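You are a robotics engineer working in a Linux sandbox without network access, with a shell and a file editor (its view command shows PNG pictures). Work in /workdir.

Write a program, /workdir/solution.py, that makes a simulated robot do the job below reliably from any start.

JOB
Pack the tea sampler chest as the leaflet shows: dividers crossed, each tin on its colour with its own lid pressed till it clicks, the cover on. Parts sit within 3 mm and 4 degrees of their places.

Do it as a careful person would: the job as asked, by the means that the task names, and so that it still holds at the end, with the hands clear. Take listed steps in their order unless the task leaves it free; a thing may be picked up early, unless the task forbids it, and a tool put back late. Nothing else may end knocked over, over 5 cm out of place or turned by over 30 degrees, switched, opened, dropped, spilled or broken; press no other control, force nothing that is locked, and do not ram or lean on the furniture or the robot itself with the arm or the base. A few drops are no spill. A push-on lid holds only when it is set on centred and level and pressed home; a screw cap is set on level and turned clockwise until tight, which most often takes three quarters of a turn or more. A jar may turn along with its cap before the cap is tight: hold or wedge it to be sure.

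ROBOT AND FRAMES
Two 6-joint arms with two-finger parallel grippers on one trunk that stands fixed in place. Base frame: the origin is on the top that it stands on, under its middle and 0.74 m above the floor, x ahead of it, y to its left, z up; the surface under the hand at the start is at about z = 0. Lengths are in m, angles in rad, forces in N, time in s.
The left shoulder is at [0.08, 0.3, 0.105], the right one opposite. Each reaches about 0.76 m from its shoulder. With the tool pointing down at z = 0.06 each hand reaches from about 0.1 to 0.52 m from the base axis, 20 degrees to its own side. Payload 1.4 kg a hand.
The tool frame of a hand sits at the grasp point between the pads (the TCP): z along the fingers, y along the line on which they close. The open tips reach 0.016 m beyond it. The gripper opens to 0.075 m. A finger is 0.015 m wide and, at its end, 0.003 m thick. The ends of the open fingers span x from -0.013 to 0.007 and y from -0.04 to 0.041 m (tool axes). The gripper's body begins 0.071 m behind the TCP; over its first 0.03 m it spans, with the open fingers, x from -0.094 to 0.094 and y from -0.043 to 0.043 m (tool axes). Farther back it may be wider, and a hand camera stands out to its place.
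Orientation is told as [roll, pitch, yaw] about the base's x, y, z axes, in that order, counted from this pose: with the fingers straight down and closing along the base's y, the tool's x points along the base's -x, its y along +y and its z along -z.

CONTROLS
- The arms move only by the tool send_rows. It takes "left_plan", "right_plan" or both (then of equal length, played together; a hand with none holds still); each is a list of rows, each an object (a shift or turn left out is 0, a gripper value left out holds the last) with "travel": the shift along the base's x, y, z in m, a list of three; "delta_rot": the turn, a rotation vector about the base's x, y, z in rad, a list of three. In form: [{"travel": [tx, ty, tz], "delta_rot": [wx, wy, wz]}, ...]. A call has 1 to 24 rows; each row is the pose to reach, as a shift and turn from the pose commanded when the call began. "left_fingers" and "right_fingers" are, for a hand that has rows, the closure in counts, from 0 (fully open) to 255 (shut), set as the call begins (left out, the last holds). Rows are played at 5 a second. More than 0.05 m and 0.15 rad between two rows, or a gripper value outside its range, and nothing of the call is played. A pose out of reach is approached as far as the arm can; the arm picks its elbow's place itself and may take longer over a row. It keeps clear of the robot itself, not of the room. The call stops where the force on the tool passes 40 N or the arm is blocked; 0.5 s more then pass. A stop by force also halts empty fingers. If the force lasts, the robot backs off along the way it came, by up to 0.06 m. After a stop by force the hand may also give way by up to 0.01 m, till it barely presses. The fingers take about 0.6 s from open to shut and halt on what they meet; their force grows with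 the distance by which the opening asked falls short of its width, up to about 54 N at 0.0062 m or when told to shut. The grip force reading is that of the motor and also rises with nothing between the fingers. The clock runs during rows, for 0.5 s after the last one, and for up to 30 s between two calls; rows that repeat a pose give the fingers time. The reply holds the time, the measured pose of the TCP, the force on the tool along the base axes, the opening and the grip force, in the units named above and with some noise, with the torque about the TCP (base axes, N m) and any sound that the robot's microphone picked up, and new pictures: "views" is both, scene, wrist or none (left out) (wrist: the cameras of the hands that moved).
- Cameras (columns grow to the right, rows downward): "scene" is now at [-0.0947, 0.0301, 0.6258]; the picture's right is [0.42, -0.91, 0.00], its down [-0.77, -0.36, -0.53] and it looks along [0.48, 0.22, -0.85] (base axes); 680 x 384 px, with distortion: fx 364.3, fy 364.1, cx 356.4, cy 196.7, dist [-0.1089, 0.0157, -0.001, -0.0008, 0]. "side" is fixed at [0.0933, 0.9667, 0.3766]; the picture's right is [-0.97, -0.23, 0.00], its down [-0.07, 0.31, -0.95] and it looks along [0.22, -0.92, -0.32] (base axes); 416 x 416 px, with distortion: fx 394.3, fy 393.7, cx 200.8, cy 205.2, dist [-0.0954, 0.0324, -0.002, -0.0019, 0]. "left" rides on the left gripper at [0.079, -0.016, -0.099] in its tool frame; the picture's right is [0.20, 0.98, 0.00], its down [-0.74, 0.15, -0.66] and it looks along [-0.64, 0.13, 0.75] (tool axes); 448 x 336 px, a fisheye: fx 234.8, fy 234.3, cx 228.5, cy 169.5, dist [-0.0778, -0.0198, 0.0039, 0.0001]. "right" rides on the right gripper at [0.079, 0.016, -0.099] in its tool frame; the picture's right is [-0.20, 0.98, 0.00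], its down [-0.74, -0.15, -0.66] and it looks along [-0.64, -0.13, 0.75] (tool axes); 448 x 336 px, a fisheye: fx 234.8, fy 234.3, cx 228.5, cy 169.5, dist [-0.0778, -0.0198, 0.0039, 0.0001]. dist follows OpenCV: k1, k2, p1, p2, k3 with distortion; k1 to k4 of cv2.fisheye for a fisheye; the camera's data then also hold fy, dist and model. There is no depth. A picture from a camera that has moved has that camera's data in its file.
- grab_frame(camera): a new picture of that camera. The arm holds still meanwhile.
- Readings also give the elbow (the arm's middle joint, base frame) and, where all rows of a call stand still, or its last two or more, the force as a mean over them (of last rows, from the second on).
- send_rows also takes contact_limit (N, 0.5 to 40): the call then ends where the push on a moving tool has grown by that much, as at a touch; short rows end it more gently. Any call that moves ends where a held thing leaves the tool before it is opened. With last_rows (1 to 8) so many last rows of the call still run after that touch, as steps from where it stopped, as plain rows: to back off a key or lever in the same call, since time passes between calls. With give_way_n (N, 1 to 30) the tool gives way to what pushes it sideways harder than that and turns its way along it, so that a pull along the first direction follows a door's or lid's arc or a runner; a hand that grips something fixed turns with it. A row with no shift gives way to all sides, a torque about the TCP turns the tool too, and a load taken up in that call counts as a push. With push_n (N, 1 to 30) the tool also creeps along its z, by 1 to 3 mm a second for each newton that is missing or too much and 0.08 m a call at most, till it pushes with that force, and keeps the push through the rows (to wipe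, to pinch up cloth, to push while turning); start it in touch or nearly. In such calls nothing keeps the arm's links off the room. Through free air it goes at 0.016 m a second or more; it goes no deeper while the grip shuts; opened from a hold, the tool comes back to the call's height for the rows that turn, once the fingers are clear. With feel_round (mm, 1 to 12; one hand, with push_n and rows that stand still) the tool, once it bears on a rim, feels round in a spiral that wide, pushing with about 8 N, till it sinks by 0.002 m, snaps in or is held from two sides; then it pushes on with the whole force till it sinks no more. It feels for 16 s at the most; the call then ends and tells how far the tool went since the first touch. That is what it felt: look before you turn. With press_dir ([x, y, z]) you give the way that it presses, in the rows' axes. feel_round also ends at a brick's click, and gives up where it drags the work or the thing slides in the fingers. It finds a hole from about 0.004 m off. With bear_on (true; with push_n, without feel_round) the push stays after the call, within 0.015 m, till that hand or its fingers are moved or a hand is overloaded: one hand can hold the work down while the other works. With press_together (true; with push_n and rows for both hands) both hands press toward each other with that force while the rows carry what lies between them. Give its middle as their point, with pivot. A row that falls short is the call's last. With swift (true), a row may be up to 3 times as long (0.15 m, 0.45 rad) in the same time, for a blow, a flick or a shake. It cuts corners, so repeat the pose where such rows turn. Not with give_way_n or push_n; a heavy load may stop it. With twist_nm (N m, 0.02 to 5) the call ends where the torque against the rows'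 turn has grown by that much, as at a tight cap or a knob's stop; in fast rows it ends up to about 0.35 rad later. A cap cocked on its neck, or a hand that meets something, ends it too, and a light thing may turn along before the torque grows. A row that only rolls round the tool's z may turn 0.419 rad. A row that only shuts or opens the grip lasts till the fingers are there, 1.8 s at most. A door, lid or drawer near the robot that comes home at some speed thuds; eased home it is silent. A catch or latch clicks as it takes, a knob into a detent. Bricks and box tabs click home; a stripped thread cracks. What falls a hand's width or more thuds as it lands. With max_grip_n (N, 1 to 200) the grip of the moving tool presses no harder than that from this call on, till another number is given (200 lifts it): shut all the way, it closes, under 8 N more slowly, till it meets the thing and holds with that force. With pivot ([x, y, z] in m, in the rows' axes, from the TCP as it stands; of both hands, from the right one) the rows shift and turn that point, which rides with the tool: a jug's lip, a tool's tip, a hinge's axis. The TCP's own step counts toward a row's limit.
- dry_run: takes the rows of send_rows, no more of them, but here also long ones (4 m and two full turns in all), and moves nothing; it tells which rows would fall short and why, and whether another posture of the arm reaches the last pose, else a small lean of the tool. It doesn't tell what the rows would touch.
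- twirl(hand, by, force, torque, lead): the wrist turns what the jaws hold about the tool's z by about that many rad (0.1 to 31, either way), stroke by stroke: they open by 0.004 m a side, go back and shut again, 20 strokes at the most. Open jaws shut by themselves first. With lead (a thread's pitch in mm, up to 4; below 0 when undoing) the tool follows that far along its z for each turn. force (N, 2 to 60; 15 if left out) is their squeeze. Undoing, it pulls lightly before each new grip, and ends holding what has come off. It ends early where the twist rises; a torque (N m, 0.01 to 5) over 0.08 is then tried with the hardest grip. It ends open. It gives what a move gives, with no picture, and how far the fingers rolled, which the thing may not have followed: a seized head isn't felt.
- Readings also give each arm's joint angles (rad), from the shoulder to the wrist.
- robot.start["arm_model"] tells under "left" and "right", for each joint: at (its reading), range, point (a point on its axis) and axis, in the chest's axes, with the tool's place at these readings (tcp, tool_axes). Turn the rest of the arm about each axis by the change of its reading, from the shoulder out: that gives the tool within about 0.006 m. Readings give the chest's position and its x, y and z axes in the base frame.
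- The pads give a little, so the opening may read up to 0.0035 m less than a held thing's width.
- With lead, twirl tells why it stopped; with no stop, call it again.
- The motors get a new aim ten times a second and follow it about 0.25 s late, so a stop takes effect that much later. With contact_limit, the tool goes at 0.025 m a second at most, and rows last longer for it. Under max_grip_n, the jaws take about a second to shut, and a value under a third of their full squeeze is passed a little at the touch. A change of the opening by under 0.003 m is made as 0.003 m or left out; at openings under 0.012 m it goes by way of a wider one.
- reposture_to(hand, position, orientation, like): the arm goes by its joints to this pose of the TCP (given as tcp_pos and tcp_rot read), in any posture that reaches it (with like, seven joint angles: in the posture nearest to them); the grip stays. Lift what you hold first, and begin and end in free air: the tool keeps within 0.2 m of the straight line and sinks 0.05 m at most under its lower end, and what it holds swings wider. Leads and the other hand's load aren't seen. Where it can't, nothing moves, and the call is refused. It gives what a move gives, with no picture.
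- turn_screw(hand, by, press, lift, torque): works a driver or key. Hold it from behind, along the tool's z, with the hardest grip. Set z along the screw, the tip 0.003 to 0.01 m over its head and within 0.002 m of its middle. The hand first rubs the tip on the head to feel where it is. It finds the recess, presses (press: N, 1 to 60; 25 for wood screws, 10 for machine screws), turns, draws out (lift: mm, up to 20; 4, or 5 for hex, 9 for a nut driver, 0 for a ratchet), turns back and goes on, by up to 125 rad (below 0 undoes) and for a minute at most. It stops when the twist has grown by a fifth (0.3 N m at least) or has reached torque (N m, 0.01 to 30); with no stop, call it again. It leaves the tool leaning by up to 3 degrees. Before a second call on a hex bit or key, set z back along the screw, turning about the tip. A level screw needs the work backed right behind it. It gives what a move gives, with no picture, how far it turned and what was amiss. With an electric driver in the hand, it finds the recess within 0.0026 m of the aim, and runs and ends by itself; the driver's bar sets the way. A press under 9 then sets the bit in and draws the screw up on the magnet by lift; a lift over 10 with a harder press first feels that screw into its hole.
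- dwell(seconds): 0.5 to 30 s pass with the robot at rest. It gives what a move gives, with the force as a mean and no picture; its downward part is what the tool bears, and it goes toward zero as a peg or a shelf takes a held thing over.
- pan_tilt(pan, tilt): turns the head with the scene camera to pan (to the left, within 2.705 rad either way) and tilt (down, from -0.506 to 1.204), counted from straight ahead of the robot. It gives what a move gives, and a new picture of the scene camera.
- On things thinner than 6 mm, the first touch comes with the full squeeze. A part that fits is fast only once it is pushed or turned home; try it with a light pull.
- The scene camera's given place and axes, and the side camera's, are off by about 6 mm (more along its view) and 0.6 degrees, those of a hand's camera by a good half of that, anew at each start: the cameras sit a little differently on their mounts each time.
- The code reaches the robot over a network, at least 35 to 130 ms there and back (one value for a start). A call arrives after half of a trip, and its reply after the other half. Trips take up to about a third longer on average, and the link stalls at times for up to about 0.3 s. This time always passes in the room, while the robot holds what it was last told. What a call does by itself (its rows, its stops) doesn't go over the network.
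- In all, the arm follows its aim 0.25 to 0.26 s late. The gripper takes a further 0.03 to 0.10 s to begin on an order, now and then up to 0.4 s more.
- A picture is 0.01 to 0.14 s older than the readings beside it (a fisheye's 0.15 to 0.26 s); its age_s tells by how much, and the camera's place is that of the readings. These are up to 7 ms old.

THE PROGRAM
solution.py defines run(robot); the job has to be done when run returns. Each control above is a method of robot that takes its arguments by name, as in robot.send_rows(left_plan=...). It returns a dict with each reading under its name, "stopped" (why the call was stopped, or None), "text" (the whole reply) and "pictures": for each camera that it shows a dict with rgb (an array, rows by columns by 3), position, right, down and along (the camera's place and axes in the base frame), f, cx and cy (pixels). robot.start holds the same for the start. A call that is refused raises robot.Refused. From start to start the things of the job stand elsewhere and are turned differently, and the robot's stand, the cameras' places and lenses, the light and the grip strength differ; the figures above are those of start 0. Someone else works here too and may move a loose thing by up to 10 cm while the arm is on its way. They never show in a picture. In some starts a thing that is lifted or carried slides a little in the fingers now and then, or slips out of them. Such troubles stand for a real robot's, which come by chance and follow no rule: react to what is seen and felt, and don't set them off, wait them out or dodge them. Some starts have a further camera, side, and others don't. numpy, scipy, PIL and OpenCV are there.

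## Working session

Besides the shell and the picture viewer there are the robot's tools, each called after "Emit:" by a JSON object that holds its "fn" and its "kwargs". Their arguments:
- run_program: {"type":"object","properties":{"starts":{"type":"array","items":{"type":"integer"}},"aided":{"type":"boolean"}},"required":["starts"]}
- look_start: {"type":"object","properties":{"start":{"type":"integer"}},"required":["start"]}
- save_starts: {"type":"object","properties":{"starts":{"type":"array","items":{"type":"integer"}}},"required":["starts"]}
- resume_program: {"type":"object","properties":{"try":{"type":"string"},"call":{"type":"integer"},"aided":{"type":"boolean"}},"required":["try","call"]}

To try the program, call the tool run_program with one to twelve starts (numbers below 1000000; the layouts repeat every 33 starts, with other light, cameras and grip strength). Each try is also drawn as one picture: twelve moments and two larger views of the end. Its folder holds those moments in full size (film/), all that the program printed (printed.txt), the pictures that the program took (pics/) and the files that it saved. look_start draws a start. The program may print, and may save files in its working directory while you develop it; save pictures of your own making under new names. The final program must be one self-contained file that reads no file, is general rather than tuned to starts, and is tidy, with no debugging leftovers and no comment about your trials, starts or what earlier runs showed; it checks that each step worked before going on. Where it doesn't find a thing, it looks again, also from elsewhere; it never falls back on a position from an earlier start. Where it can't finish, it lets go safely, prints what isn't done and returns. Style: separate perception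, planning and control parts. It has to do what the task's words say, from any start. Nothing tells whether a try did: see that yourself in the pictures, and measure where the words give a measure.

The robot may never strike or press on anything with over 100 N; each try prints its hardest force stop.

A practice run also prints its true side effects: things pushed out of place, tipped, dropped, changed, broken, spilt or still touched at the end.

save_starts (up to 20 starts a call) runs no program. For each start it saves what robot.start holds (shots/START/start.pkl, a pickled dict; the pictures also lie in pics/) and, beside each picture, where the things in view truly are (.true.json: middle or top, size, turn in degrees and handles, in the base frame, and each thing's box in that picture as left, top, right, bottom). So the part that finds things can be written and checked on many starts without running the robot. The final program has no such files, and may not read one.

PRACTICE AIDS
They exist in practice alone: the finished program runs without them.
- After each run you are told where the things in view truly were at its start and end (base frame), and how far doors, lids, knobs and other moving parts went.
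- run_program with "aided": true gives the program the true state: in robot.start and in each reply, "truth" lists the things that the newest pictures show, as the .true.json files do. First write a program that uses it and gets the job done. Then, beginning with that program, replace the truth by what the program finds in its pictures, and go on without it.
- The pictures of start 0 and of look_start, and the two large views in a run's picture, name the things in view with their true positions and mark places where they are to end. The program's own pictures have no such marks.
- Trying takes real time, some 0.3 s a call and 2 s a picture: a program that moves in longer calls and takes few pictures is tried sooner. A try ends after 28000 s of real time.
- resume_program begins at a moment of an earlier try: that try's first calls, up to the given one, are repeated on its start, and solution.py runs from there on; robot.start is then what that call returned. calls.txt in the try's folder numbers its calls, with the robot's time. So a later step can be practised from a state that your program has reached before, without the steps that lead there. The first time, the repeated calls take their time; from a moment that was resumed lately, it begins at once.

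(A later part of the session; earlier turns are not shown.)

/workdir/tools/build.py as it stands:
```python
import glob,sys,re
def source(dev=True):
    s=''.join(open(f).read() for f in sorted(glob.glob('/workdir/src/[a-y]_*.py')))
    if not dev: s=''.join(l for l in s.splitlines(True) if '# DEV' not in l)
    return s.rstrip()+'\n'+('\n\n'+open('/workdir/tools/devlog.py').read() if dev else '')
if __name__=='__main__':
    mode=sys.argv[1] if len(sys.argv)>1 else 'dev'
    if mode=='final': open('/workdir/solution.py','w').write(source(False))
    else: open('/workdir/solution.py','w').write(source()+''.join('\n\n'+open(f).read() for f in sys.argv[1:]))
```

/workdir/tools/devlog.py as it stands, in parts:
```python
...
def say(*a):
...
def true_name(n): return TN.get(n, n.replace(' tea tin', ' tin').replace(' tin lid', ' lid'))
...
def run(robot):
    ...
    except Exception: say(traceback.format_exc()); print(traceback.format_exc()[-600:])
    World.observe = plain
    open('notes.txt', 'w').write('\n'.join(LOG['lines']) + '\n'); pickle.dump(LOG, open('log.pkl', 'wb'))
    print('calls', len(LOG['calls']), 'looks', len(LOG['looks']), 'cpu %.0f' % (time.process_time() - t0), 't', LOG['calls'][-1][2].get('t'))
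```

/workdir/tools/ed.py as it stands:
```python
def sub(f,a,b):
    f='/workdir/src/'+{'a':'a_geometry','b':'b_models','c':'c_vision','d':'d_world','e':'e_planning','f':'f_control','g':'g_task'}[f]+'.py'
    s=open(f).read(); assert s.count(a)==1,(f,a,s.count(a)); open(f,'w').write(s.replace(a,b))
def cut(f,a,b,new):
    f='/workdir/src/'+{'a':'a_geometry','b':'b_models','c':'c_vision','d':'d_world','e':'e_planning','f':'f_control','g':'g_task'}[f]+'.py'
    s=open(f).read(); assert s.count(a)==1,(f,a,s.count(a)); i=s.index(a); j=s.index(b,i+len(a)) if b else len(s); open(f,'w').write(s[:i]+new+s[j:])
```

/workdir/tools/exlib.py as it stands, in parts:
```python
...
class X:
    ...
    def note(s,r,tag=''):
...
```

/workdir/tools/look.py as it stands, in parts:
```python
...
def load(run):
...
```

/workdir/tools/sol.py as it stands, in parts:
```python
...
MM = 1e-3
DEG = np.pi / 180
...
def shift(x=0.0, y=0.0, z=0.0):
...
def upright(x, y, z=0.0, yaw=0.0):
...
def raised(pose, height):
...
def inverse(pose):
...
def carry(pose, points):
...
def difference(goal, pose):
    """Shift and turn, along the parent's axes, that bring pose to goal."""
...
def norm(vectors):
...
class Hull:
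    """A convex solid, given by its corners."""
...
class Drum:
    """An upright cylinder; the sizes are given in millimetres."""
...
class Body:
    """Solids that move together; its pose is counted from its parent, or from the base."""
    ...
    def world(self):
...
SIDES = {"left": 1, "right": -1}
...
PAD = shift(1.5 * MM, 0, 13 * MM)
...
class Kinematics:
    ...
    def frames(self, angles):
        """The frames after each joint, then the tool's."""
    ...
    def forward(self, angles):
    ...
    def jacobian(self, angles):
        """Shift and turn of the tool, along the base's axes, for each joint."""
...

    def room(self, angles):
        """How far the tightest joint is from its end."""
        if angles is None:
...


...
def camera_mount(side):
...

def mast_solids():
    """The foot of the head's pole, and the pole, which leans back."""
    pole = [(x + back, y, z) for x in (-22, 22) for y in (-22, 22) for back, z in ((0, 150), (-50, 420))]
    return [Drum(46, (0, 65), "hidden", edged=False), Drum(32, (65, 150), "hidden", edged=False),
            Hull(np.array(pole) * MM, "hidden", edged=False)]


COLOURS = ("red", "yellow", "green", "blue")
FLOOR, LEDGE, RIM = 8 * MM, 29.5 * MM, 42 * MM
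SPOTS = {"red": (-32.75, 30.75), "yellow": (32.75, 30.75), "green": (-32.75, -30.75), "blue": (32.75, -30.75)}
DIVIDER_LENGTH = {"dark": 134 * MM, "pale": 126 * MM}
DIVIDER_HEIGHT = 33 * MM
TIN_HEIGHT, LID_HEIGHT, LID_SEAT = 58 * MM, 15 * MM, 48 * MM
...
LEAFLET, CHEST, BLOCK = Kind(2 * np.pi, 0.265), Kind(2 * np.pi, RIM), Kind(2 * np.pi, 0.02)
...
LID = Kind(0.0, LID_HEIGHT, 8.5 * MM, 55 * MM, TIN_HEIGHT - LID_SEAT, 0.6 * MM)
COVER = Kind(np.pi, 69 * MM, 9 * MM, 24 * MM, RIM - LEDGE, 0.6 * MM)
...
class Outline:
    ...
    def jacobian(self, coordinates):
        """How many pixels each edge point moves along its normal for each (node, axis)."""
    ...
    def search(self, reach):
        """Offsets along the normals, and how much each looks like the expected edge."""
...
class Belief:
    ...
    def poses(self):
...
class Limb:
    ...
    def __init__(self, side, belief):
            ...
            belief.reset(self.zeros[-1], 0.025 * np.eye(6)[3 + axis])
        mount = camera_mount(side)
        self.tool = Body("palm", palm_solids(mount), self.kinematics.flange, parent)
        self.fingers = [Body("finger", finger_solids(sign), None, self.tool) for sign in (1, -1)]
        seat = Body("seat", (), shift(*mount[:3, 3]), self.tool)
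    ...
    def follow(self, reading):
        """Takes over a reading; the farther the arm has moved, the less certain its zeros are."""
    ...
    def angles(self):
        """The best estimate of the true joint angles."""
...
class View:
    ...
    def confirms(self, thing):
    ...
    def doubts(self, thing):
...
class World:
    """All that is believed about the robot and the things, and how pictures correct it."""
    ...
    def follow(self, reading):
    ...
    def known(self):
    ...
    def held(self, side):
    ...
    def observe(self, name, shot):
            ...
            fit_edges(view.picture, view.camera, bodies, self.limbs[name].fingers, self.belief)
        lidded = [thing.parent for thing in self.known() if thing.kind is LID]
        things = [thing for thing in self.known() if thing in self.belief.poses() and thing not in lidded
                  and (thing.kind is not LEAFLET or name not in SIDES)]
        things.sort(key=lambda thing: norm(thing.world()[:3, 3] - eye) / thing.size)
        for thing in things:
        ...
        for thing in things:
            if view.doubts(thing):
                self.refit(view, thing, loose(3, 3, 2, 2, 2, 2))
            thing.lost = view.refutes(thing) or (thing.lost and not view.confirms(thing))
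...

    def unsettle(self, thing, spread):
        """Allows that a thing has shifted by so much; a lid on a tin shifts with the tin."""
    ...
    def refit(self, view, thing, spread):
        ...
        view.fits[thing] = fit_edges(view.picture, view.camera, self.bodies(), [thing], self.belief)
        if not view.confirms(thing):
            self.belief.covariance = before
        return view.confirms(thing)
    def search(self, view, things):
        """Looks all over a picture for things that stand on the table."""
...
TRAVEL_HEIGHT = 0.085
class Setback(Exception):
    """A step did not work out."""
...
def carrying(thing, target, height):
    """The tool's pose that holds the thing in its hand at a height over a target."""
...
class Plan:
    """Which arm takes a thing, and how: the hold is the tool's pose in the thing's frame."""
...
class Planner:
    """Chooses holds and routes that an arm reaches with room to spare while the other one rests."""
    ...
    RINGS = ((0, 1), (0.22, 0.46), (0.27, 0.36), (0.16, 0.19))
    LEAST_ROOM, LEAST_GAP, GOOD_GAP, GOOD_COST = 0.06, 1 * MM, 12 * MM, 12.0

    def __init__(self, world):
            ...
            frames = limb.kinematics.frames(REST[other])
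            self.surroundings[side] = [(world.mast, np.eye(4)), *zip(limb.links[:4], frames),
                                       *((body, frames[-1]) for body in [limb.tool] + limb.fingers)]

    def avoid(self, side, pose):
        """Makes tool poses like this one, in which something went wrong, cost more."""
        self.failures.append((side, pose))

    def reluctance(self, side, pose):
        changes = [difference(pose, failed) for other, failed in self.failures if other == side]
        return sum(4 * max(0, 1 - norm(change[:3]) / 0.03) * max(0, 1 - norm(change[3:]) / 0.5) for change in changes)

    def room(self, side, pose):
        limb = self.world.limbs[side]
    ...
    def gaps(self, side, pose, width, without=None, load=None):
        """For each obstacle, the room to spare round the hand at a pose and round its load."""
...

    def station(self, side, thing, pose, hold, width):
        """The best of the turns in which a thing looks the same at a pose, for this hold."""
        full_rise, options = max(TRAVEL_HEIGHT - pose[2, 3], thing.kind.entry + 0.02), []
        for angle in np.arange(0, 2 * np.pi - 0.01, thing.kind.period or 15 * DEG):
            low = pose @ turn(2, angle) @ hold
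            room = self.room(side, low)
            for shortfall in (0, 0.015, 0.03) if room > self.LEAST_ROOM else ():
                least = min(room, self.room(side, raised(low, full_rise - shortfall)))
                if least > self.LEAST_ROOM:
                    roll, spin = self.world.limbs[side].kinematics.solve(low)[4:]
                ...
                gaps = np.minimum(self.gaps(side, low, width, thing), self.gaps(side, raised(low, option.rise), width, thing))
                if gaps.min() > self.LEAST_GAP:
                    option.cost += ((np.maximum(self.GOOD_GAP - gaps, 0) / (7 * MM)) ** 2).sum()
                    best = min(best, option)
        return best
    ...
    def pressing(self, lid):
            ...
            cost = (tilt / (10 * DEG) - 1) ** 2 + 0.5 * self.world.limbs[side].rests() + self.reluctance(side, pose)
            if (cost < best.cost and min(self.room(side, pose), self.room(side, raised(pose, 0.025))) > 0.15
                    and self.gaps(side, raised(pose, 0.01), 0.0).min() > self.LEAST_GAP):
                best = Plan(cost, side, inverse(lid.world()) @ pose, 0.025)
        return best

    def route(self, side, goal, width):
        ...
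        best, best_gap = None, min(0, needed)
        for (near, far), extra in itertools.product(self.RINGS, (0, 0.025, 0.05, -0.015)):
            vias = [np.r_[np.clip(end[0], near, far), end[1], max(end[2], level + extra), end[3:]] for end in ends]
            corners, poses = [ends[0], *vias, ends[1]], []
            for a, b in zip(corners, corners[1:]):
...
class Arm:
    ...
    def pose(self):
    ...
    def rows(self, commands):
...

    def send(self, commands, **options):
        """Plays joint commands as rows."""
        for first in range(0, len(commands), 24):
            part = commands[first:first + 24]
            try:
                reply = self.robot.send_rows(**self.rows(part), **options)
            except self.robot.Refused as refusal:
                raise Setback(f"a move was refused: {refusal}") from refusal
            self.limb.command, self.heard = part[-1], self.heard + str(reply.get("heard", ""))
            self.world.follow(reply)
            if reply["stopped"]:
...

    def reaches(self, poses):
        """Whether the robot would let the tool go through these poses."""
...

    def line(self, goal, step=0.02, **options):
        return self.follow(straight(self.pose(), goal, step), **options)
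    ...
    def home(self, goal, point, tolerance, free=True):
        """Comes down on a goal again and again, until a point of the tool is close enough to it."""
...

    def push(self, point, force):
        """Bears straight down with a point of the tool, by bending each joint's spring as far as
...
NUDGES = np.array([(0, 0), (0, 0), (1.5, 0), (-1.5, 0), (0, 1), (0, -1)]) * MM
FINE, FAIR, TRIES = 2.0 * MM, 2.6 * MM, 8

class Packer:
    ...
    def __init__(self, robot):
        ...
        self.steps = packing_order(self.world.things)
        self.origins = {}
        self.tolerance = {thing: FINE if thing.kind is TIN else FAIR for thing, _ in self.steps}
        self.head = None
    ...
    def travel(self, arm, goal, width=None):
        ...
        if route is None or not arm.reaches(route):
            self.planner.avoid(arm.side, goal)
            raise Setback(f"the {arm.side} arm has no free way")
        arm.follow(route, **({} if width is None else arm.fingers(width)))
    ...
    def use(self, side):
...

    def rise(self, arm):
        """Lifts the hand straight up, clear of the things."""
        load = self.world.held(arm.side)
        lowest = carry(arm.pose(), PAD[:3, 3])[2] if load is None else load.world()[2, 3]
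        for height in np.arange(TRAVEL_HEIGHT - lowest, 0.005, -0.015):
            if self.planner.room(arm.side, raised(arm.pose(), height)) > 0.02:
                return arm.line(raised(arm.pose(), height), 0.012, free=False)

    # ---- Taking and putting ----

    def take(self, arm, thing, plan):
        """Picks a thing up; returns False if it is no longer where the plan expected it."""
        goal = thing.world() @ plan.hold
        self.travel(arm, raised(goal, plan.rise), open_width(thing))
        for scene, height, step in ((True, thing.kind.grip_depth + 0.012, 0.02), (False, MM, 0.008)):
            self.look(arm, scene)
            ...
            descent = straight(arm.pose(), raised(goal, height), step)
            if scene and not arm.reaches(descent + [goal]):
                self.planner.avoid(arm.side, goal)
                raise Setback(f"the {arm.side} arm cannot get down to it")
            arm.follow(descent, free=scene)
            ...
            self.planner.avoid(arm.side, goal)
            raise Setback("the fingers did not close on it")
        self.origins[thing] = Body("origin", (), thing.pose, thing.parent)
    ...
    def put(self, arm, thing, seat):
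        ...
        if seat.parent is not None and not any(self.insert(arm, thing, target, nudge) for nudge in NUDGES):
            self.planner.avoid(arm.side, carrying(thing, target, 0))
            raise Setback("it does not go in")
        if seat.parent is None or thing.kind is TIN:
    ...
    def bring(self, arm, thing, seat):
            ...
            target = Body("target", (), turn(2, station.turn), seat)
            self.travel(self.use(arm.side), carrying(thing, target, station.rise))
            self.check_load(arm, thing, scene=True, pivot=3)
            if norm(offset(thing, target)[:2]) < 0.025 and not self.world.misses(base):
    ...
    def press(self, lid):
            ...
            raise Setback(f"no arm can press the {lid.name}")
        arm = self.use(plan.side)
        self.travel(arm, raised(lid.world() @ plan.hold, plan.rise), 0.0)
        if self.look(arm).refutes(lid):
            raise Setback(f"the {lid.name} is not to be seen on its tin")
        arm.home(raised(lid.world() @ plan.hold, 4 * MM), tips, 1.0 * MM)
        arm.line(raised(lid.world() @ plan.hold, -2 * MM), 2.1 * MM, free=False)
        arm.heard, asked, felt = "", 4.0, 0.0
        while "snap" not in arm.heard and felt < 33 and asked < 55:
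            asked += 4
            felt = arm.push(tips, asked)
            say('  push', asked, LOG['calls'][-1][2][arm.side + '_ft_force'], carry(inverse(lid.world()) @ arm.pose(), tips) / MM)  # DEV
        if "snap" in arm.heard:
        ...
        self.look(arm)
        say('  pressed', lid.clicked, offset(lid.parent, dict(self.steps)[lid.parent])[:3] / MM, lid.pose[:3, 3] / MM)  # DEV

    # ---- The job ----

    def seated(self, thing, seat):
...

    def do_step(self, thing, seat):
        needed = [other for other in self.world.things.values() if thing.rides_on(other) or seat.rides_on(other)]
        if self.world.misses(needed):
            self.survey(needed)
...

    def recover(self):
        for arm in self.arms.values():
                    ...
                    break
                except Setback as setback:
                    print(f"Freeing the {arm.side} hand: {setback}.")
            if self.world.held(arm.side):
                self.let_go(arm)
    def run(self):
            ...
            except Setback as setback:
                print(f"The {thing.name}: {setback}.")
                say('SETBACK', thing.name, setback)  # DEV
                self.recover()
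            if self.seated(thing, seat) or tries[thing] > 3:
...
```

View /workdir/tmp/m.png

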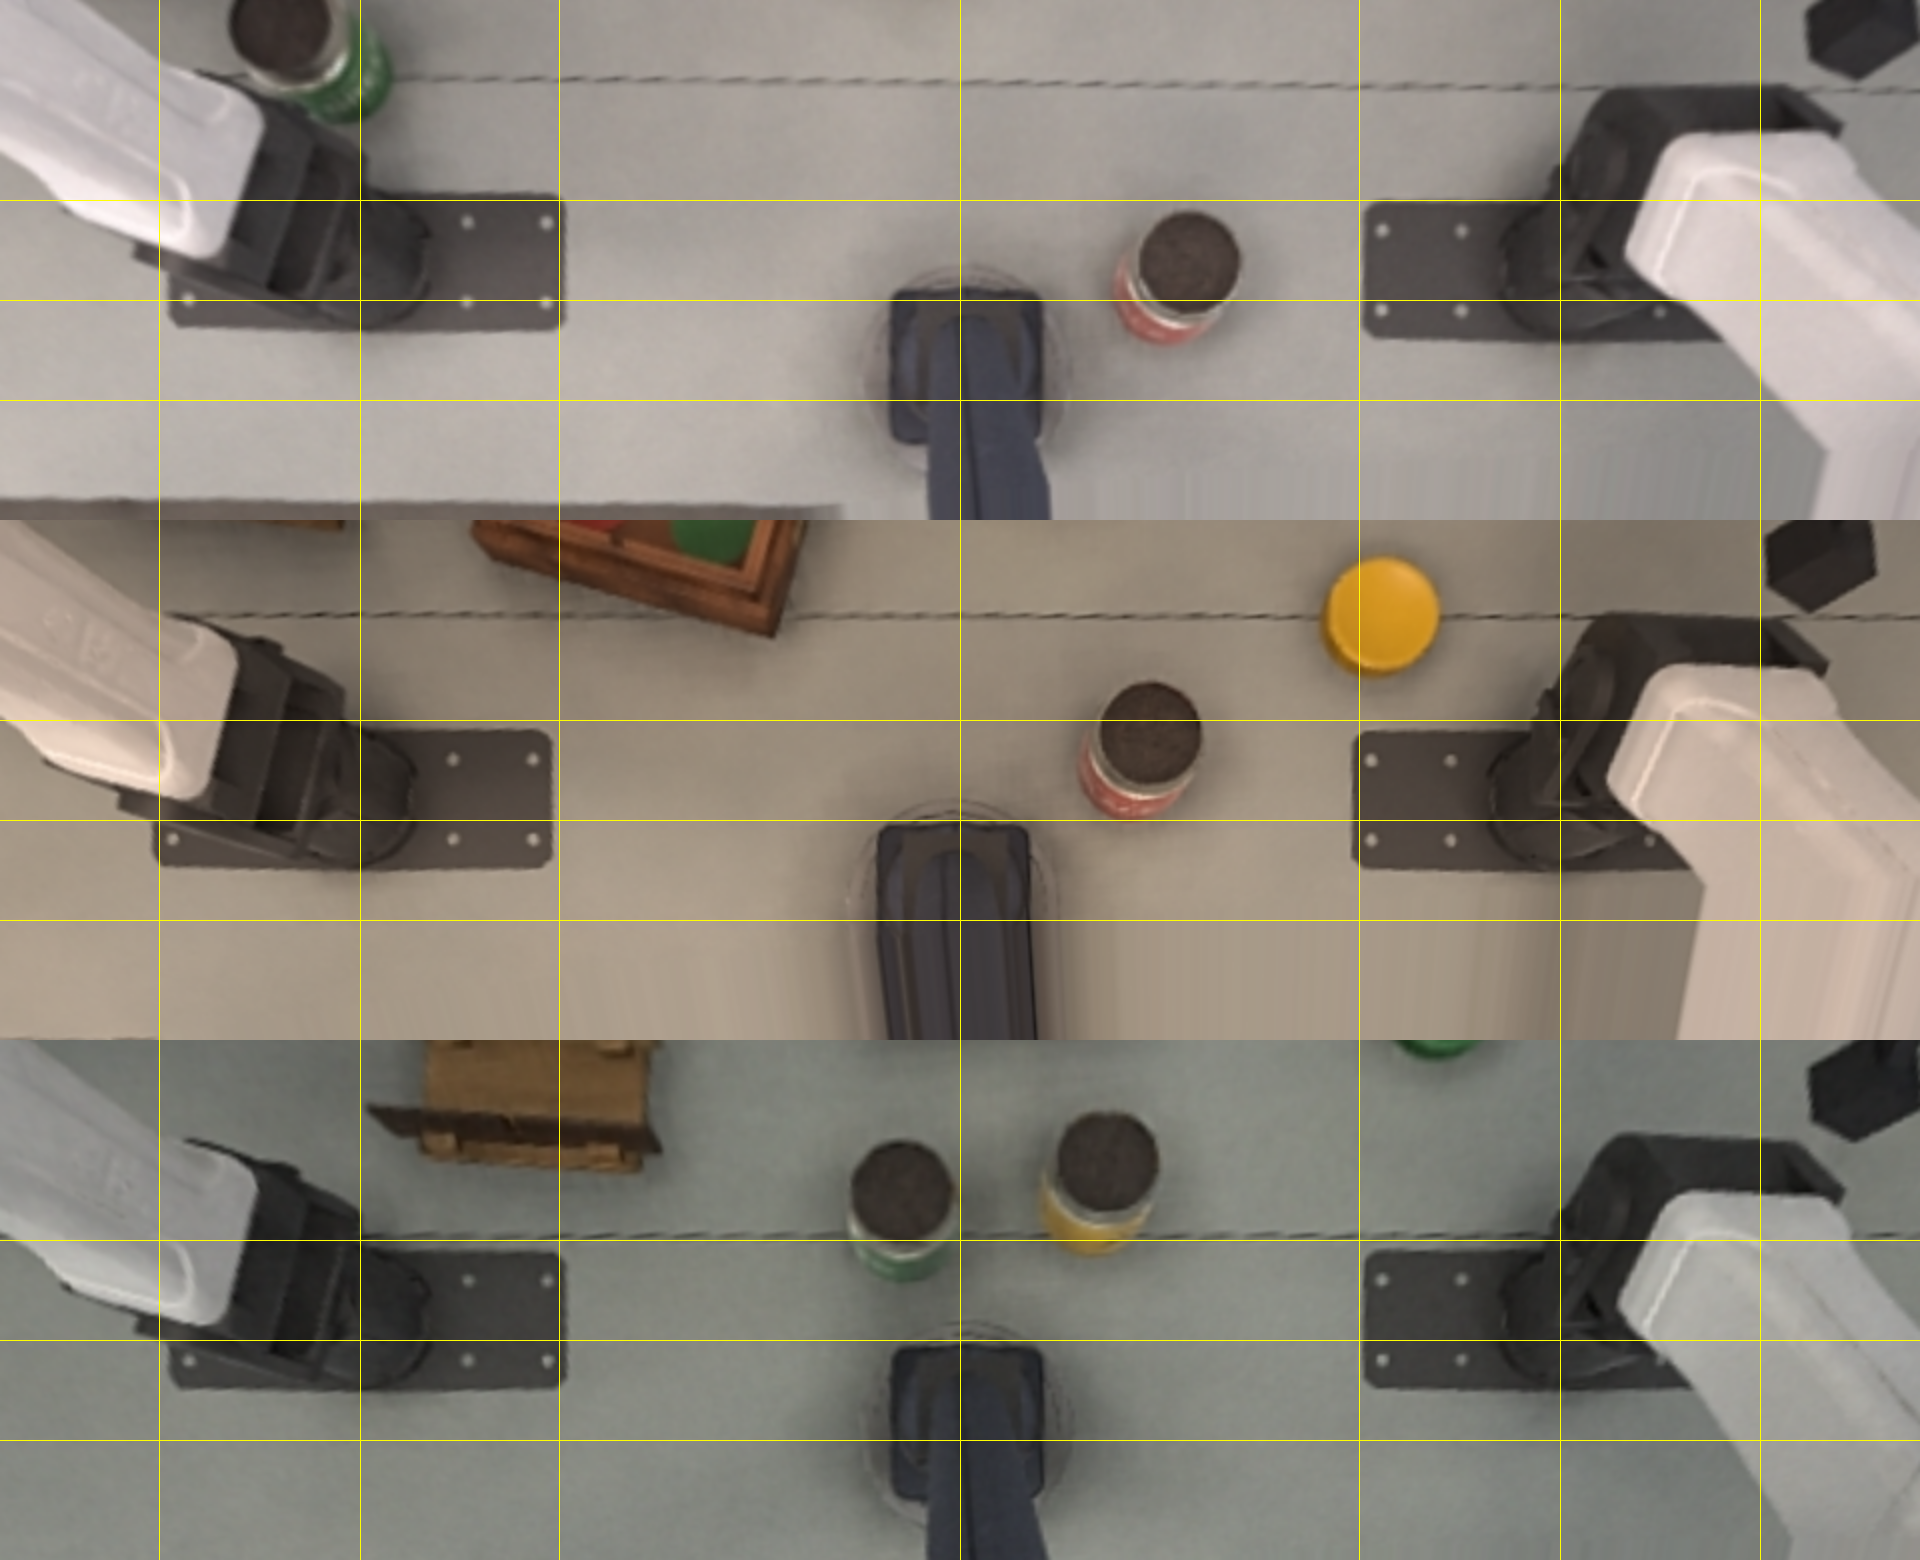

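```bash
cd /workdir; cat tmp/probe.py; cat tmp/h1.py; ls runs/021_start0
```

```text
def _run(robot):
    import re
    P = Packer(robot); P.see(robot.start, ["scene"]); W = P.world
    for a in P.arms.values(): P.rest(a)
    rng = np.random.default_rng(int(abs(robot.start['left_tcp_pos'][0]) * 1e4) + int(abs(robot.start['right_tcp_pos'][2]) * 1e7)); out = []
    for t in W.things.values(): t.known = False
    for side in SIDES:
        arm = P.use(side); K = arm.kinematics; other = [s for s in SIDES if s != side][0]
        P.travel(arm, K.forward((-0.4 * SIDES[side], 0.1, -0.1, -0.4, 0, 0)))
        for width in (0.075, 0.025):
            arm.wait(4, **arm.fingers(width)); n = 0
            while n < 110:
                kind = rng.choice(['own', 'own', 'mast', 'other'])
                z = rng.choice([0.007, 0.03, 0.045, 0.06, 0.09, 0.125]); tilt = rng.uniform(-20, 50) * DEG
                if kind == 'own': a = rng.uniform(-1.2, 1.2); end = K.base[:2] + 0.06 * np.array([np.cos(a), np.sin(a)]); d = np.array([np.cos(a), np.sin(a)])
                elif kind == 'mast': a = rng.uniform(-0.5, 1.7) * SIDES[side]; d = np.array([np.cos(a), np.sin(a)]); end = 0.04 * d
                else: a = rng.uniform(0.2, 1.8) * SIDES[side]; d = np.array([np.cos(a), np.sin(a)]); end = np.array([rng.uniform(0.06, 0.25), W.limbs[other].kinematics.base[1]]) + 0.02 * d
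                head = np.arctan2(*(end + 0.08 * d - K.base[:2])[::-1]) + rng.uniform(-1.7, 1.7)
                poses = [stance((*(end + d * s), z), head, tilt) for s in np.arange(0.2, 0, -0.007)]
                ok = [K.room(K.solve(p)) > 0.03 for p in poses]
                if not any(ok): continue
                i0 = ok.index(True); i1 = (ok + [False]).index(False, i0); poses = poses[i0:i1]
                G = [P.planner.gaps(side, p, width)[:-1].min() for p in poses]
                if G[0] < 0.025 or min(G) > 0.0: continue
                k = max(0, next(i for i, g in enumerate(G) if g < 0.025) - 5); poses = poses[k:k + 20]
                q0 = arm.limb.command; qs = [K.solve(p) for p in poses]
                qs = list(np.linspace(q0, qs[0], 5)[1:-1]) + qs
                r = robot.dry_run(**arm.rows(qs)); n += 1
                out.append((side, width, kind, qs, r['text'], W.limbs[other].read))
    pickle.dump(out, open('probe.pkl', 'wb')); LOG['calls'][:] = LOG['calls'][-1:]
import sys; sys.path[:0]=['/workdir/tools','/workdir/tmp']
from look import *
def series(run):
    L=load(run); W=World(L['start']); cmd={h:W.limbs[h].read_pose for h in SIDES}; out=[]
    for i,(n,kw,r) in enumerate(L['calls']):
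        if n!='send_rows': continue
        h='left' if 'left_plan' in kw else 'right'; K=W.limbs[h].kinematics
        before=W.limbs[h].read.copy(); c0=K.solve(cmd[h])
        ps=[displaced(cmd[h],np.r_[row['travel'],row['delta_rot']]) for row in kw[h+'_plan']]
        cmd[h]=ps[-1]; W.follow(r)
        out.append((i+1,h,c0,np.array([K.solve(p) for p in ps]),before,W.limbs[h].read.copy(),r))
    return out
if __name__=='__main__':
    a,b=int(sys.argv[2]),int(sys.argv[3])
    for i,h,c0,cs,b0,b1,r in series(sys.argv[1]):
        if a<=i<=b: print(i,h[0],len(cs),'dc',(cs[-1]-c0)*1e3,'last',(cs[-1]-cs[max(0,len(cs)-4)])*1e3,'dq',(b1-b0)*1e3,'c-q',(cs[-1]-b1)*1e3)
calls.txt
film
film.png
log.pkl
notes.txt
pics
printed.txt
probe.pkl
solution.py
```

```bash
cd /workdir/tools; python3 - <<'E'
from ed import *
sub('b','''def mast_solids():
    """The foot of the head's pole, and the pole, which leans back."""
    pole = [(x + back, y, z) for x in (-22, 22) for y in (-22, 22) for back, z in ((0, 150), (-50, 420))]
    return [Drum(46, (0, 65), "hidden", edged=False), Drum(32, (65, 150), "hidden", edged=False),
            Hull(np.array(pole) * MM, "hidden", edged=False)]
''','''def mast_solids():
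    """The foot of the head's pole, and the pole, which leans back."""
    pole = [(x + back, y, z) for x in (-22, 22) for y in (-22, 22) for back, z in ((0, 150), (-50, 420))]
    return [Drum(46, (0, 65), "hidden", edged=False), Drum(32, (65, 150), "hidden", edged=False),
            Hull(np.array(pole) * MM, "hidden", edged=False)]


def foot_solids():
    """A wedge round an arm's mounting plate and first motor."""
    corners = [(x, sign * y, z) for x in (-35, 35) for sign in (-1, 1) for y, z in ((100, 0), (100, 4), (33, 58))]
    return [Hull(np.array(corners) * MM, "hidden", edged=False)]
''')
sub('d','''        mount = camera_mount(side)
''','''        mount = camera_mount(side)
        self.foot = Body("foot", foot_solids(), shift(*self.kinematics.base))
''')
sub('e','''            self.surroundings[side] = [(world.mast, np.eye(4)), *zip(limb.links[:4], frames),
                                       *((body, frames[-1]) for body in [limb.tool] + limb.fingers)]
''','''            self.surroundings[side] = [*((body, body.pose) for body in (world.mast, limb.foot, world.limbs[side].foot)),
                                       *zip(limb.links[:4], frames),
                                       *((body, frames[-1]) for body in [limb.tool] + limb.fingers)]
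''')
E
cat > ../tmp/r3.py <<'E'
import sys; sys.path[:0]=['/workdir/tools']
from look import *
import re
L=load('021_start0');W=World(L['start']);P=Planner(W)
D=sum([pickle.load(open(f,'rb')) for f in glob.glob('/workdir/runs/02[13]_start*/probe.pkl')],[])
names=['mast','ofoot','foot','ol0','ol1','ol2','ol3','otool','of0','of1','l0','l1']
R=[]
for side,width,kind,qs,text,oq in D:
    K=W.limbs[side].kinematics
    m=re.search(r'row (\d+): ([^;]*);',text)
    if not m: continue
    i=int(m.group(1))-1
    if i<4 or 'meet' not in m.group(2): continue
    g=P.gaps(side,K.forward(qs[i]),width)[:-1];g0=P.gaps(side,K.forward(qs[i-1]),width)[:-1]
    R.append((kind,names[g.argmin()],(g.min()+g0.min())/2/MM,side,width,qs[i],carry(K.forward(qs[i]),PAD[:3,3]),m.group(2)[-12:]))
for key in sorted({r[:2] for r in R}):
    a=np.array([r[2] for r in R if r[:2]==key]);print(key,len(a),np.percentile(a,[0,10,50,90,100]))
for r in sorted(R,key=lambda r:-r[2])[:25]: print(*r)
print()
for run,calls in (('022_start22',[227,230]),('022_start28',[241,259,268,279])):
    L=load(run)
    for c in calls:
        r=L['calls'][c-1][2];W.follow(r);l=W.limbs['left'];g=P.gaps('left',l.kinematics.forward(l.read),l.width)[:-1];print(run,c,names[g.argmin()],g.min()/MM,l.read,l.width)
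E
python3 ../tmp/r3.py
```

```text
(np.str_('mast'), 'foot') 2 [4.72 5.14 6.8  8.47 8.88]
(np.str_('mast'), 'mast') 168 [-38.77 -32.62 -22.29  -7.94   4.72]
(np.str_('other'), 'mast') 1 [9.09 9.09 9.09 9.09 9.09]
(np.str_('other'), 'ofoot') 5 [-1.01  1.83 20.42 24.71 26.37]
(np.str_('other'), 'ol0') 2 [-14.65 -13.2   -7.44  -1.67  -0.23]
(np.str_('other'), 'ol1') 7 [-17.84 -15.8   -1.37   8.75   9.21]
(np.str_('other'), 'otool') 43 [-26.4  -19.25  -0.64   4.09   8.35]
(np.str_('own'), 'foot') 42 [-16.37  -7.35   1.76   6.3   11.94]
(np.str_('own'), 'l0') 324 [-24.26 -15.49  -5.8    2.84  20.51]
(np.str_('own'), 'l1') 171 [-21.12  -7.99   0.09   6.83  10.07]
other ofoot 26.37335791029821 right 0.075 [ 1.36  0.94 -0.67 -0.57 -0.48 -0.97] [0.22 0.21 0.01] robot's body
other ofoot 22.213253192454186 left 0.025 [-1.42  0.37  0.27 -1.43 -0.26 -0.25] [ 0.1  -0.19  0.04] robot's body
own l0 20.50820304342179 left 0.025 [-0.73 -0.64  1.13 -0.9   0.33  0.64] [0.21 0.21 0.01] robot's body
other ofoot 20.42113310179055 right 0.075 [ 1.3   0.56 -0.05 -1.16  0.51  0.57] [0.13 0.22 0.05] robot's body
own l0 12.178042273180973 left 0.025 [ 1.34 -0.45  0.83 -0.3  -0.05  0.49] [0.11 0.38 0.06] robot's body
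own foot 11.93857246319332 right 0.025 [-1.74 -0.41  1.09 -0.56  0.77  1.74] [ 0.13 -0.44  0.01] robot's body
own foot 10.653124779766857 right 0.075 [-1.28 -0.33  0.87 -0.51  0.02 -0.59] [ 0.12 -0.42  0.03] robot's body
own l0 10.46884791769645 right 0.075 [-1.18 -0.56  0.91 -0.49 -0.08 -0.48] [ 0.11 -0.41  0.05] robot's body
own l1 10.065185264778915 left 0.075 [-0.3  -0.57  0.91 -0.36 -0.42 -1.54] [0.17 0.23 0.04] robot's body
own foot 9.674102836350938 left 0.075 [-0.7  -0.71  1.17 -1.16  0.24  0.27] [0.25 0.18 0.03] robot's body
other ol1 9.205403771151637 right 0.025 [ 1.48  0.81 -0.42 -0.35 -0.17  1.32] [0.17 0.13 0.01] robot's body
other mast 9.086623815351832 right 0.075 [ 1.58  0.72 -0.28 -0.42 -0.64 -1.61] [0.13 0.14 0.01] robot's body
own l0 8.99900810999422 right 0.075 [-0.33 -0.56  0.9  -0.4  -0.12 -1.11] [ 0.18 -0.32  0.05] robot's body
mast foot 8.884283745676036 left 0.075 [-1.18 -0.59  1.13 -1.24 -0.22 -0.25] [0.13 0.06 0.03] robot's body
own l1 8.863815426724466 right 0.025 [-1.37 -0.11  0.73 -0.33  0.07 -0.22] [ 0.1  -0.4   0.04] robot's body
own foot 8.814299562952705 right 0.075 [ 1.32 -0.7   1.23 -0.88 -0.71 -1.05] [ 0.18 -0.17  0.01] robot's body
own l1 8.64443056429401 right 0.075 [ 0.88 -0.61  0.93 -0.4  -0.38 -1.37] [ 0.16 -0.22  0.05] robot's body
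own l1 8.598020012957187 right 0.075 [ 0.84 -0.39  0.87 -0.36 -0.1   0.64] [ 0.16 -0.26  0.05] robot's body
own l1 8.567957880960538 right 0.075 [-0.63 -0.5   0.73 -0.17 -0.04  0.6 ] [ 0.12 -0.38  0.09] robot's body
other ol1 8.443002087420268 right 0.075 [ 1.58  0.72 -0.67 -0.23 -0.8  -1.31] [0.15 0.17 0.13] he other arm
other otool 8.35167245246211 left 0.075 [-1.26  0.74 -0.22 -1.14  0.43  0.53] [ 0.28 -0.21  0.01] he other arm
own l1 8.24433959128477 left 0.025 [ 1.51 -0.59  1.06 -0.57 -0.75 -1.43] [0.16 0.43 0.03] robot's body
own l1 8.195345194280108 left 0.075 [-0.26 -0.58  0.93 -0.35  0.48  1.57] [0.19 0.31 0.05] robot's body
own l1 8.08297436110596 right 0.075 [-0.1  -0.53  0.97 -0.39 -0.5  -1.67] [ 0.18 -0.36  0.03] robot's body
own l1 7.951806142055756 left 0.075 [-0.51 -0.3   0.77 -0.51 -0.01 -0.15] [0.2  0.23 0.04] robot's body

022_start22 227 l1 2.2530464980777145 [-0.6  -0.47  0.74 -0.41 -0.01  0.01] 0.0
022_start22 230 l1 2.1620853537820968 [-0.6  -0.47  0.74 -0.41 -0.01  0.01] 0.0
022_start28 241 ofoot 5.3009801028244485 [-1.37  0.53  0.03 -1.28 -0.11 -0.17] 0.075
022_start28 259 ofoot 4.519185760877378 [-1.37  0.53  0.03 -1.27 -0.11 -0.17] 0.075
022_start28 268 ofoot 5.186612953861977 [-1.37  0.52  0.03 -1.26 -0.11 -0.17] 0.075
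022_start28 279 ofoot 5.378968016894811 [-1.37  0.51  0.05 -1.27 -0.11 -0.16] 0.075
```

```bash
cd /workdir/tools; python3 - <<'E'
from ed import *
sub('b','''for x in (-35, 35) for sign in (-1, 1) for y, z in ((100, 0), (100, 4), (33, 58))]''','''for x in (-40, 40) for sign in (-1, 1) for y, z in ((105, 0), (105, 8), (36, 62))]''')
# control
cut('f','    def send(self, commands, **options):','            try:','''    def send(self, commands, **options):
        """Plays joint commands as rows, with more rows in between where a step is too long for one."""
        steps = []
        for start, end in zip([self.limb.command, *commands], commands):
            change = difference(self.kinematics.forward(end), self.kinematics.forward(start))
            count = int(max(norm(change[:3]) / 0.045, norm(change[3:]) / 0.135)) + 1
            steps += [*np.linspace(start, end, count + 1)[1:]]
        for first in range(0, len(steps), 24):
            part = steps[first:first + 24]
''')
cut('f','    def reaches(self, poses):','    def line(','''    def allows(self, commands):
        """Whether the robot would carry out these commands in full."""
        reply = self.robot.dry_run(**self.rows(commands[::-1 - len(commands) // 24][::-1]))
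        say('      dry', reply['text'][:150]) if self.side + " hand would fall short" in reply else None  # DEV
        return self.side + " hand would fall short" not in reply

    def reaches(self, poses):
        return self.allows(self.commands(poses)[0])

    def follow(self, poses, free=True, **options):
        """Moves through poses; in free air it learns how far the joints sag."""
        commands, way = self.commands(poses)
        reply = self.send(commands + commands[-1:] * (1 + (len(commands) > 4)), **options)
        if free:
            surprise = self.limb.command - self.limb.read - way * self.LAG - self.sag
            if np.abs(surprise).max() < 0.03:
                self.sag += self.LEARNING * np.abs(way) * np.clip(surprise, -0.01, 0.01)
            else:
                say('      resync', surprise / MM)  # DEV
                self.limb.command = self.limb.command - surprise
            if np.abs(surprise).max() > 0.06:
                raise Setback(f"the {self.side} arm fell short")
        return reply

''')
cut('f','    def push(self, point, force):',None,'''    def bearing(self, point, force):
        """The command that bends each joint's spring so far that a point of the tool bears straight down."""
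        lever, load = self.pose()[:3, :3] @ point, np.array([0, 0, -force])
        torques = self.kinematics.jacobian(self.limb.angles()).T @ np.r_[load, np.cross(lever, load)]
        return self.limb.read + self.sag + torques / self.STIFFNESS

    def push(self, point, force):
        """Bears down with a point of the tool; returns the force that is read."""
        target = self.bearing(point, force)
        count = int(np.abs(target - self.limb.command).max() / 0.04) + 2
        return self.send([*np.linspace(self.limb.command, target, count)[1:], target])[self.side + "_ft_force"][2]


''')
# planner
cut('e','    def avoid(self, side, pose):','    def room(','''    def avoid(self, side, pose):
        """Makes poses like this one, in which something went wrong, cost more; that arm's other poses there too."""
        self.failures.append((side, pose))

    def reluctance(self, side, pose):
        changes = [difference(pose, failed) for other, failed in self.failures if other == side]
        return sum(1.2 + 4 * max(0, 1 - norm(change[3:]) / 0.6) for change in changes if norm(change[:3]) < 0.04)

''')
sub('e','''    def station(self, side, thing, pose, hold, width):
        """The best of the turns in which a thing looks the same at a pose, for this hold."""
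''','''    def station(self, side, thing, pose, hold, width):
        """The best of the turns in which a thing looks the same at a pose, for this hold;
        less room is enough once the thing is in the hand."""
        least_room, least_gap = (0.03, -3 * MM) if self.world.held(side) else (self.LEAST_ROOM, self.LEAST_GAP)
''')
sub('e','if room > self.LEAST_ROOM else','if room > least_room else')
sub('e','if least > self.LEAST_ROOM:','if least > least_room:')
sub('e','''                if gaps.min() > self.LEAST_GAP:
                    option.cost += ((np.maximum(self.GOOD_GAP - gaps, 0) / (7 * MM)) ** 2).sum()
''','''                if gaps.min() > least_gap:
                    option.cost += self.tightness(gaps)
''')
sub('e','''    def station(self''','''    def tightness(self, gaps):
        return ((np.maximum(self.GOOD_GAP - gaps, 0) / (7 * MM)) ** 2).sum()

    def station(self''')
sub('e','''            if (cost < best.cost and min(self.room(side, pose), self.room(side, raised(pose, 0.025))) > 0.15
                    and self.gaps(side, raised(pose, 0.01), 0.0).min() > self.LEAST_GAP):
                best = Plan(cost, side, inverse(lid.world()) @ pose, 0.025)
''','''            if min(self.room(side, raised(pose, height)) for height in (-0.02, 0, 0.025)) > 0.12:
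                gaps = self.gaps(side, pose, 0.0, lid.parent)
                if gaps.min() > self.LEAST_GAP and cost + 2 * self.tightness(gaps) < best.cost:
                    best = Plan(cost + 2 * self.tightness(gaps), side, inverse(lid.world()) @ pose, 0.025)
''')
sub('e','''        for (near, far), extra in itertools.product(self.RINGS, (0, 0.025, 0.05, -0.015)):
            vias = [np.r_[np.clip(end[0], near, far), end[1], max(end[2], level + extra), end[3:]] for end in ends]
''','''        for turns, (near, far), extra in itertools.product(self.TURNS, self.RINGS, (0, 0.025, 0.05, -0.015)):
            vias = [np.r_[np.clip(end[0], near, far), end[1], max(end[2], level + extra), ends[which][3:]]
                    for end, which in zip(ends, turns)]
''')
sub('e','''    LEAST_ROOM, LEAST_GAP, GOOD_GAP, GOOD_COST = 0.06, 1 * MM, 12 * MM, 12.0''','''    # The hand takes on its new orientation during that swing, before it, or after it.
    TURNS = ((0, 1), (1, 1), (0, 0))
    LEAST_ROOM, LEAST_GAP, GOOD_GAP, GOOD_COST = 0.06, 1 * MM, 12 * MM, 9.0''')
# world
sub('d','''        lidded = [thing.parent for thing in self.known() if thing.kind is LID]
        things = [thing for thing in self.known() if thing in self.belief.poses() and thing not in lidded
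                  and (thing.kind is not LEAFLET or name not in SIDES)]
''','''        things = [thing for thing in self.known() if thing in self.belief.poses() and self._telling(thing, name)]
''')
sub('d','''    def unsettle(self, thing, spread):''','''    def _telling(self, thing, camera):
        """Whether a camera's pictures are fit to place a thing: a lid speaks for its tin, the head's
        camera is too far from small held things, and a hand's camera too near to the leaflet."""
        if any(other.kind is LID and other.parent is thing for other in self.known()):
            return False
        if camera in SIDES:
            return thing.kind is not LEAFLET
        return thing.kind is COVER or thing not in map(self.held, SIDES)

    def unsettle(self, thing, spread):''')
# task
sub('g','''            self.planner.avoid(arm.side, goal)
            raise Setback(f"the {arm.side} arm has no free way")''','''            raise Setback(f"the {arm.side} arm has no free way")''')
sub('g','''                self.planner.avoid(arm.side, goal)
                raise Setback(f"the {arm.side} arm cannot get down to it")''','''                raise Setback(f"the {arm.side} arm cannot get down to it")''')
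sub('g','''            self.planner.avoid(arm.side, goal)
            raise Setback("the fingers did not close on it")''','''            raise Setback("the fingers did not close on it")''')
sub('g','''            self.planner.avoid(arm.side, carrying(thing, target, 0))
            raise Setback("it does not go in")''','''            raise Setback("it does not go in")''')
sub('g','''        goal = thing.world() @ plan.hold
''','''        goal = thing.world() @ plan.hold
        self.aim = arm.side, goal
''')
sub('g','''descent + [goal])''','''descent + [raised(goal, -2 * MM)])''')
sub('g','''            self.travel(self.use(arm.side), carrying(thing, target, station.rise))
''','''            self.aim = arm.side, carrying(thing, target, 0)
            self.travel(self.use(arm.side), carrying(thing, target, station.rise))
''')
sub('g','''                self.planner.avoid(arm.side, carrying(thing, target, 0))
''','''                self.planner.avoid(*self.aim)
''')
sub('g','''        if view.doubts(thing):
            self.world.refit''','''        if not view.confirms(thing):
            self.world.refit''')
sub('g','''        arm = self.use(plan.side)
        self.travel(arm, raised(lid.world()''','''        arm, self.aim = self.use(plan.side), (plan.side, lid.world() @ plan.hold)
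        self.travel(arm, raised(lid.world()''')
sub('g','''        arm.heard, asked, felt = "", 4.0, 0.0
        while "snap" not in arm.heard and felt < 33 and asked < 55:
            asked += 4
            felt = arm.push(tips, asked)
''','''        arm.heard = ""
        for asked in range(8, 57, 4):
            if not arm.allows([arm.bearing(tips, asked)]) or arm.push(tips, asked) > 33 or "snap" in arm.heard:
                break
''')
sub('g','''lid.pose[:3, 3] / MM)  # DEV
''','''lid.pose[:3, 3] / MM)  # DEV
        if not lid.clicked:
            raise Setback("it did not click")
''')
cut('g','    def rise(self, arm):','    # ---- Taking','''    def rise(self, arm):
        """Lifts the hand straight up, clear of the things; a second move makes up for what the first one lacks."""
        load = self.world.held(arm.side)
        for _ in range(2):
            lowest = carry(arm.pose(), PAD[:3, 3])[2] if load is None else load.world()[2, 3]
            heights = [height for height in np.arange(TRAVEL_HEIGHT - lowest, 0.005, -0.015)
                       if self.planner.room(arm.side, raised(arm.pose(), height)) > 0.02]
            if heights:
                arm.line(raised(arm.pose(), heights[0]), 0.012, free=heights[0] > 0.02)

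''')
sub('g','''        self.origins = {}
''','''        self.origins, self.aim = {}, None
''')
sub('g','''                except Setback as setback:
                    print(f"Freeing the {arm.side} hand: {setback}.")
''','''                except Setback as setback:
                    self.note(f"Freeing the {arm.side} hand", setback)
''')
sub('g','''    def recover(self):''','''    def note(self, subject, setback):
        """Reports a setback, and keeps later plans from the pose that it came in."""
        print(f"{subject}: {setback}.")
        say('SETBACK', subject, setback)  # DEV
        if self.aim is not None:
            self.planner.avoid(*self.aim)
        self.aim = None

    def recover(self):''')
sub('g','''                print(f"The {thing.name}: {setback}.")
                say('SETBACK', thing.name, setback)  # DEV
''','''                self.note(f"The {thing.name}", setback)
''')
sub('g','''    def do_step(self, thing, seat):
''','''    def do_step(self, thing, seat):
        self.aim = None
''')
sub('g','2.6 * MM, 8','2.6 * MM, 10')
E
cat >> devlog.py <<'E'
def verdict(robot):
    r = robot.grab_frame(camera='scene'); tr = r.get('truth'); tr = tr if isinstance(tr, list) else (tr or {}).get('things', [])
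    T = {true_name(t['name']): t for t in tr}
    if 'chest' not in T: return
    C = upright(*T['chest']['centre'][:2], 0, T['chest']['yaw'] * DEG); out = []
    for c in COLOURS:
        t = T.get(c + ' lid') or T.get(c + ' tin')
        if t: out.append('%s %.1f' % (c[0], norm(carry(inverse(C), t['centre'])[:2] / MM - SPOTS[c])))
    print('tins off', *out)
E
python3 - <<'E'
s=open('/workdir/tools/devlog.py').read()
s=s.replace("    World.observe = plain\n    open(","    World.observe = plain; verdict(robot)\n    open(")
open('/workdir/tools/devlog.py','w').write(s)
E
python3 build.py; cd ..; python3 -c "import solution"; cat tmp/p1.py; time python3 tmp/p1.py 4 8 17 22 25 28 31 32 24 26
```

```text
import sys; sys.path[:0]=['tools','tmp']
from dv import *
from t10 import TN
REST={"left":(1.3,-.15,.1,-.45,0,0),"right":(0,-.75,.55,-.35,0,0)}
def pose_arm(W,side,q):
    l=W.limbs[side];l.read=np.array(q,float)
    for link,ax,a in zip(l.links,Kinematics.AXES,q): link.pose=turn(ax,a)
def world(s):
    d=pickle.load(open(f'shots/{s}/start.pkl','rb'));W=World(d);T=truth(s)
    for n,t in W.things.items():
        t.known=True
        if t.parent is None:
            tr=T[TN[n]];t.pose=upright(*tr['centre'][:2],0,tr['yaw']*DEG)
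    for h in SIDES: pose_arm(W,h,REST[h])
    return W
if __name__=='__main__':
 for s in map(int,sys.argv[1:]):
    W=world(s);P=Planner(W);out=[];t0=time.time()
    for thing,seat in packing_order(W.things):
        for leg in range(3):
            plan,target=P.transfer(thing,seat)
            if plan.side is None: out.append('%s:NONE'%thing.name);break
            h=plan.side;l=W.limbs[h];K=l.kinematics;low=thing.world()@plan.hold;flag=''
            r=P.route(h,raised(low,plan.rise),open_width(thing));flag+='' if r else '!a'
            pose_arm(W,h,K.solve(low));thing.attach(l.tool);pose_arm(W,h,K.solve(raised(low,plan.rise)))
            st=P.station(h,thing,target.world(),plan.hold,release_width(thing));low2=target.world()@turn(2,st.turn)@plan.hold
            r=P.route(h,raised(low2,st.rise),thing.kind.grip_width);flag+='' if r else '!b'
            thing.parent,thing.pose=target.parent,target.pose;pose_arm(W,h,K.solve(raised(low2,st.rise)))
            r=P.route(h,K.forward(REST[h]),.075);flag+='' if r else '!c';pose_arm(W,h,REST[h])
            out.append('%s%s%d/%.0f%s%s'%(thing.name[0]+thing.name.split()[-1][0],h[0].upper(),round(180-lean_of(plan.hold)/DEG),plan.cost,'' if target is seat else '>',flag))
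            if target is seat: break
    print(s,'%.0fs'%(time.time()-t0),' '.join(out),flush=True)
4 7s ddR40/5 pdL10/3 rtL20/3 ytR20/3 gtL10/2 btR20/4 rlL10/1 ylL20/1 glR20/1 blR20/1 ccL20/1
8 7s ddL10/2 pdL20/2 rtL10/4 ytL10/2 gtL5/8 btR30/4 rlL40/4 ylL20/1 glL10/1 blL20/1 ccL20/0
17 6s ddL0/11 pdL10/3 rtL10/3 ytL10/2 gtL20/3 btR20/4 rlR30/2 ylL20/1 glR20/1 blL20/1 ccL20/1
22 7s ddL5/4 pdL20/2 rtR30/4 ytL20/3 gtL10/2 btL20/4 rlL10/1 ylL20/1 glR20/1 blL20/1 ccL20/1
25 6s ddL10/2 pdR20/2 rtR10/3 ytR10/2 gtR10/2 btR20/4 rlR20/1 ylR10/1 glR10/1 blR0/4 ccL20/1
28 8s ddL10/2 pdL10/3 rtL10/3 ytL10/3 gtR20/3 btR20/4 rlL10/1 ylR5/1> ylL20/1 glL20/1 blL10/1 ccL20/1
31 7s ddL5/9 pdL10/4 rtR30/4 ytL10/3 gtL20/3 btL20/4 rlR30/2 ylL20/1 glR40/5 blL30/2 ccL20/0
32 6s ddL10/2 pdL20/2 rtL30/5 ytL5/5 gtL10/2 btL10/3 rlR40/4 ylL10/1 glL20/1 blR20/1 ccL20/1
24 6s ddL10/3 pdL20/2 rtL10/2 ytL10/3 gtL10/3 btL20/4 rlL20/1 ylL20/1 glL20/2 blL20/1 ccL20/1
26 5s ddR10/2 pdR20/2 rtR10/2 ytR10/2 gtR20/3 btR5/5 rlR10/1 ylR20/1 glR20/1 blR20/1 ccR30/1
real	1m7.985s
user	1m7.962s
sys	0m0.047s
```

```bash
cd /workdir/tools; python3 - <<'E'
from ed import *
sub('g','''        arm.heard = ""
        for asked''','''        for asked''')
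sub('g','''        arm.home(raised(lid.world() @ plan.hold, 4 * MM), tips, 1.0 * MM)
''','''        arm.heard = ""
        arm.home(raised(lid.world() @ plan.hold, 4 * MM), tips, 1.0 * MM)
''')
E
python3 build.py
```

```text
(no output)
```

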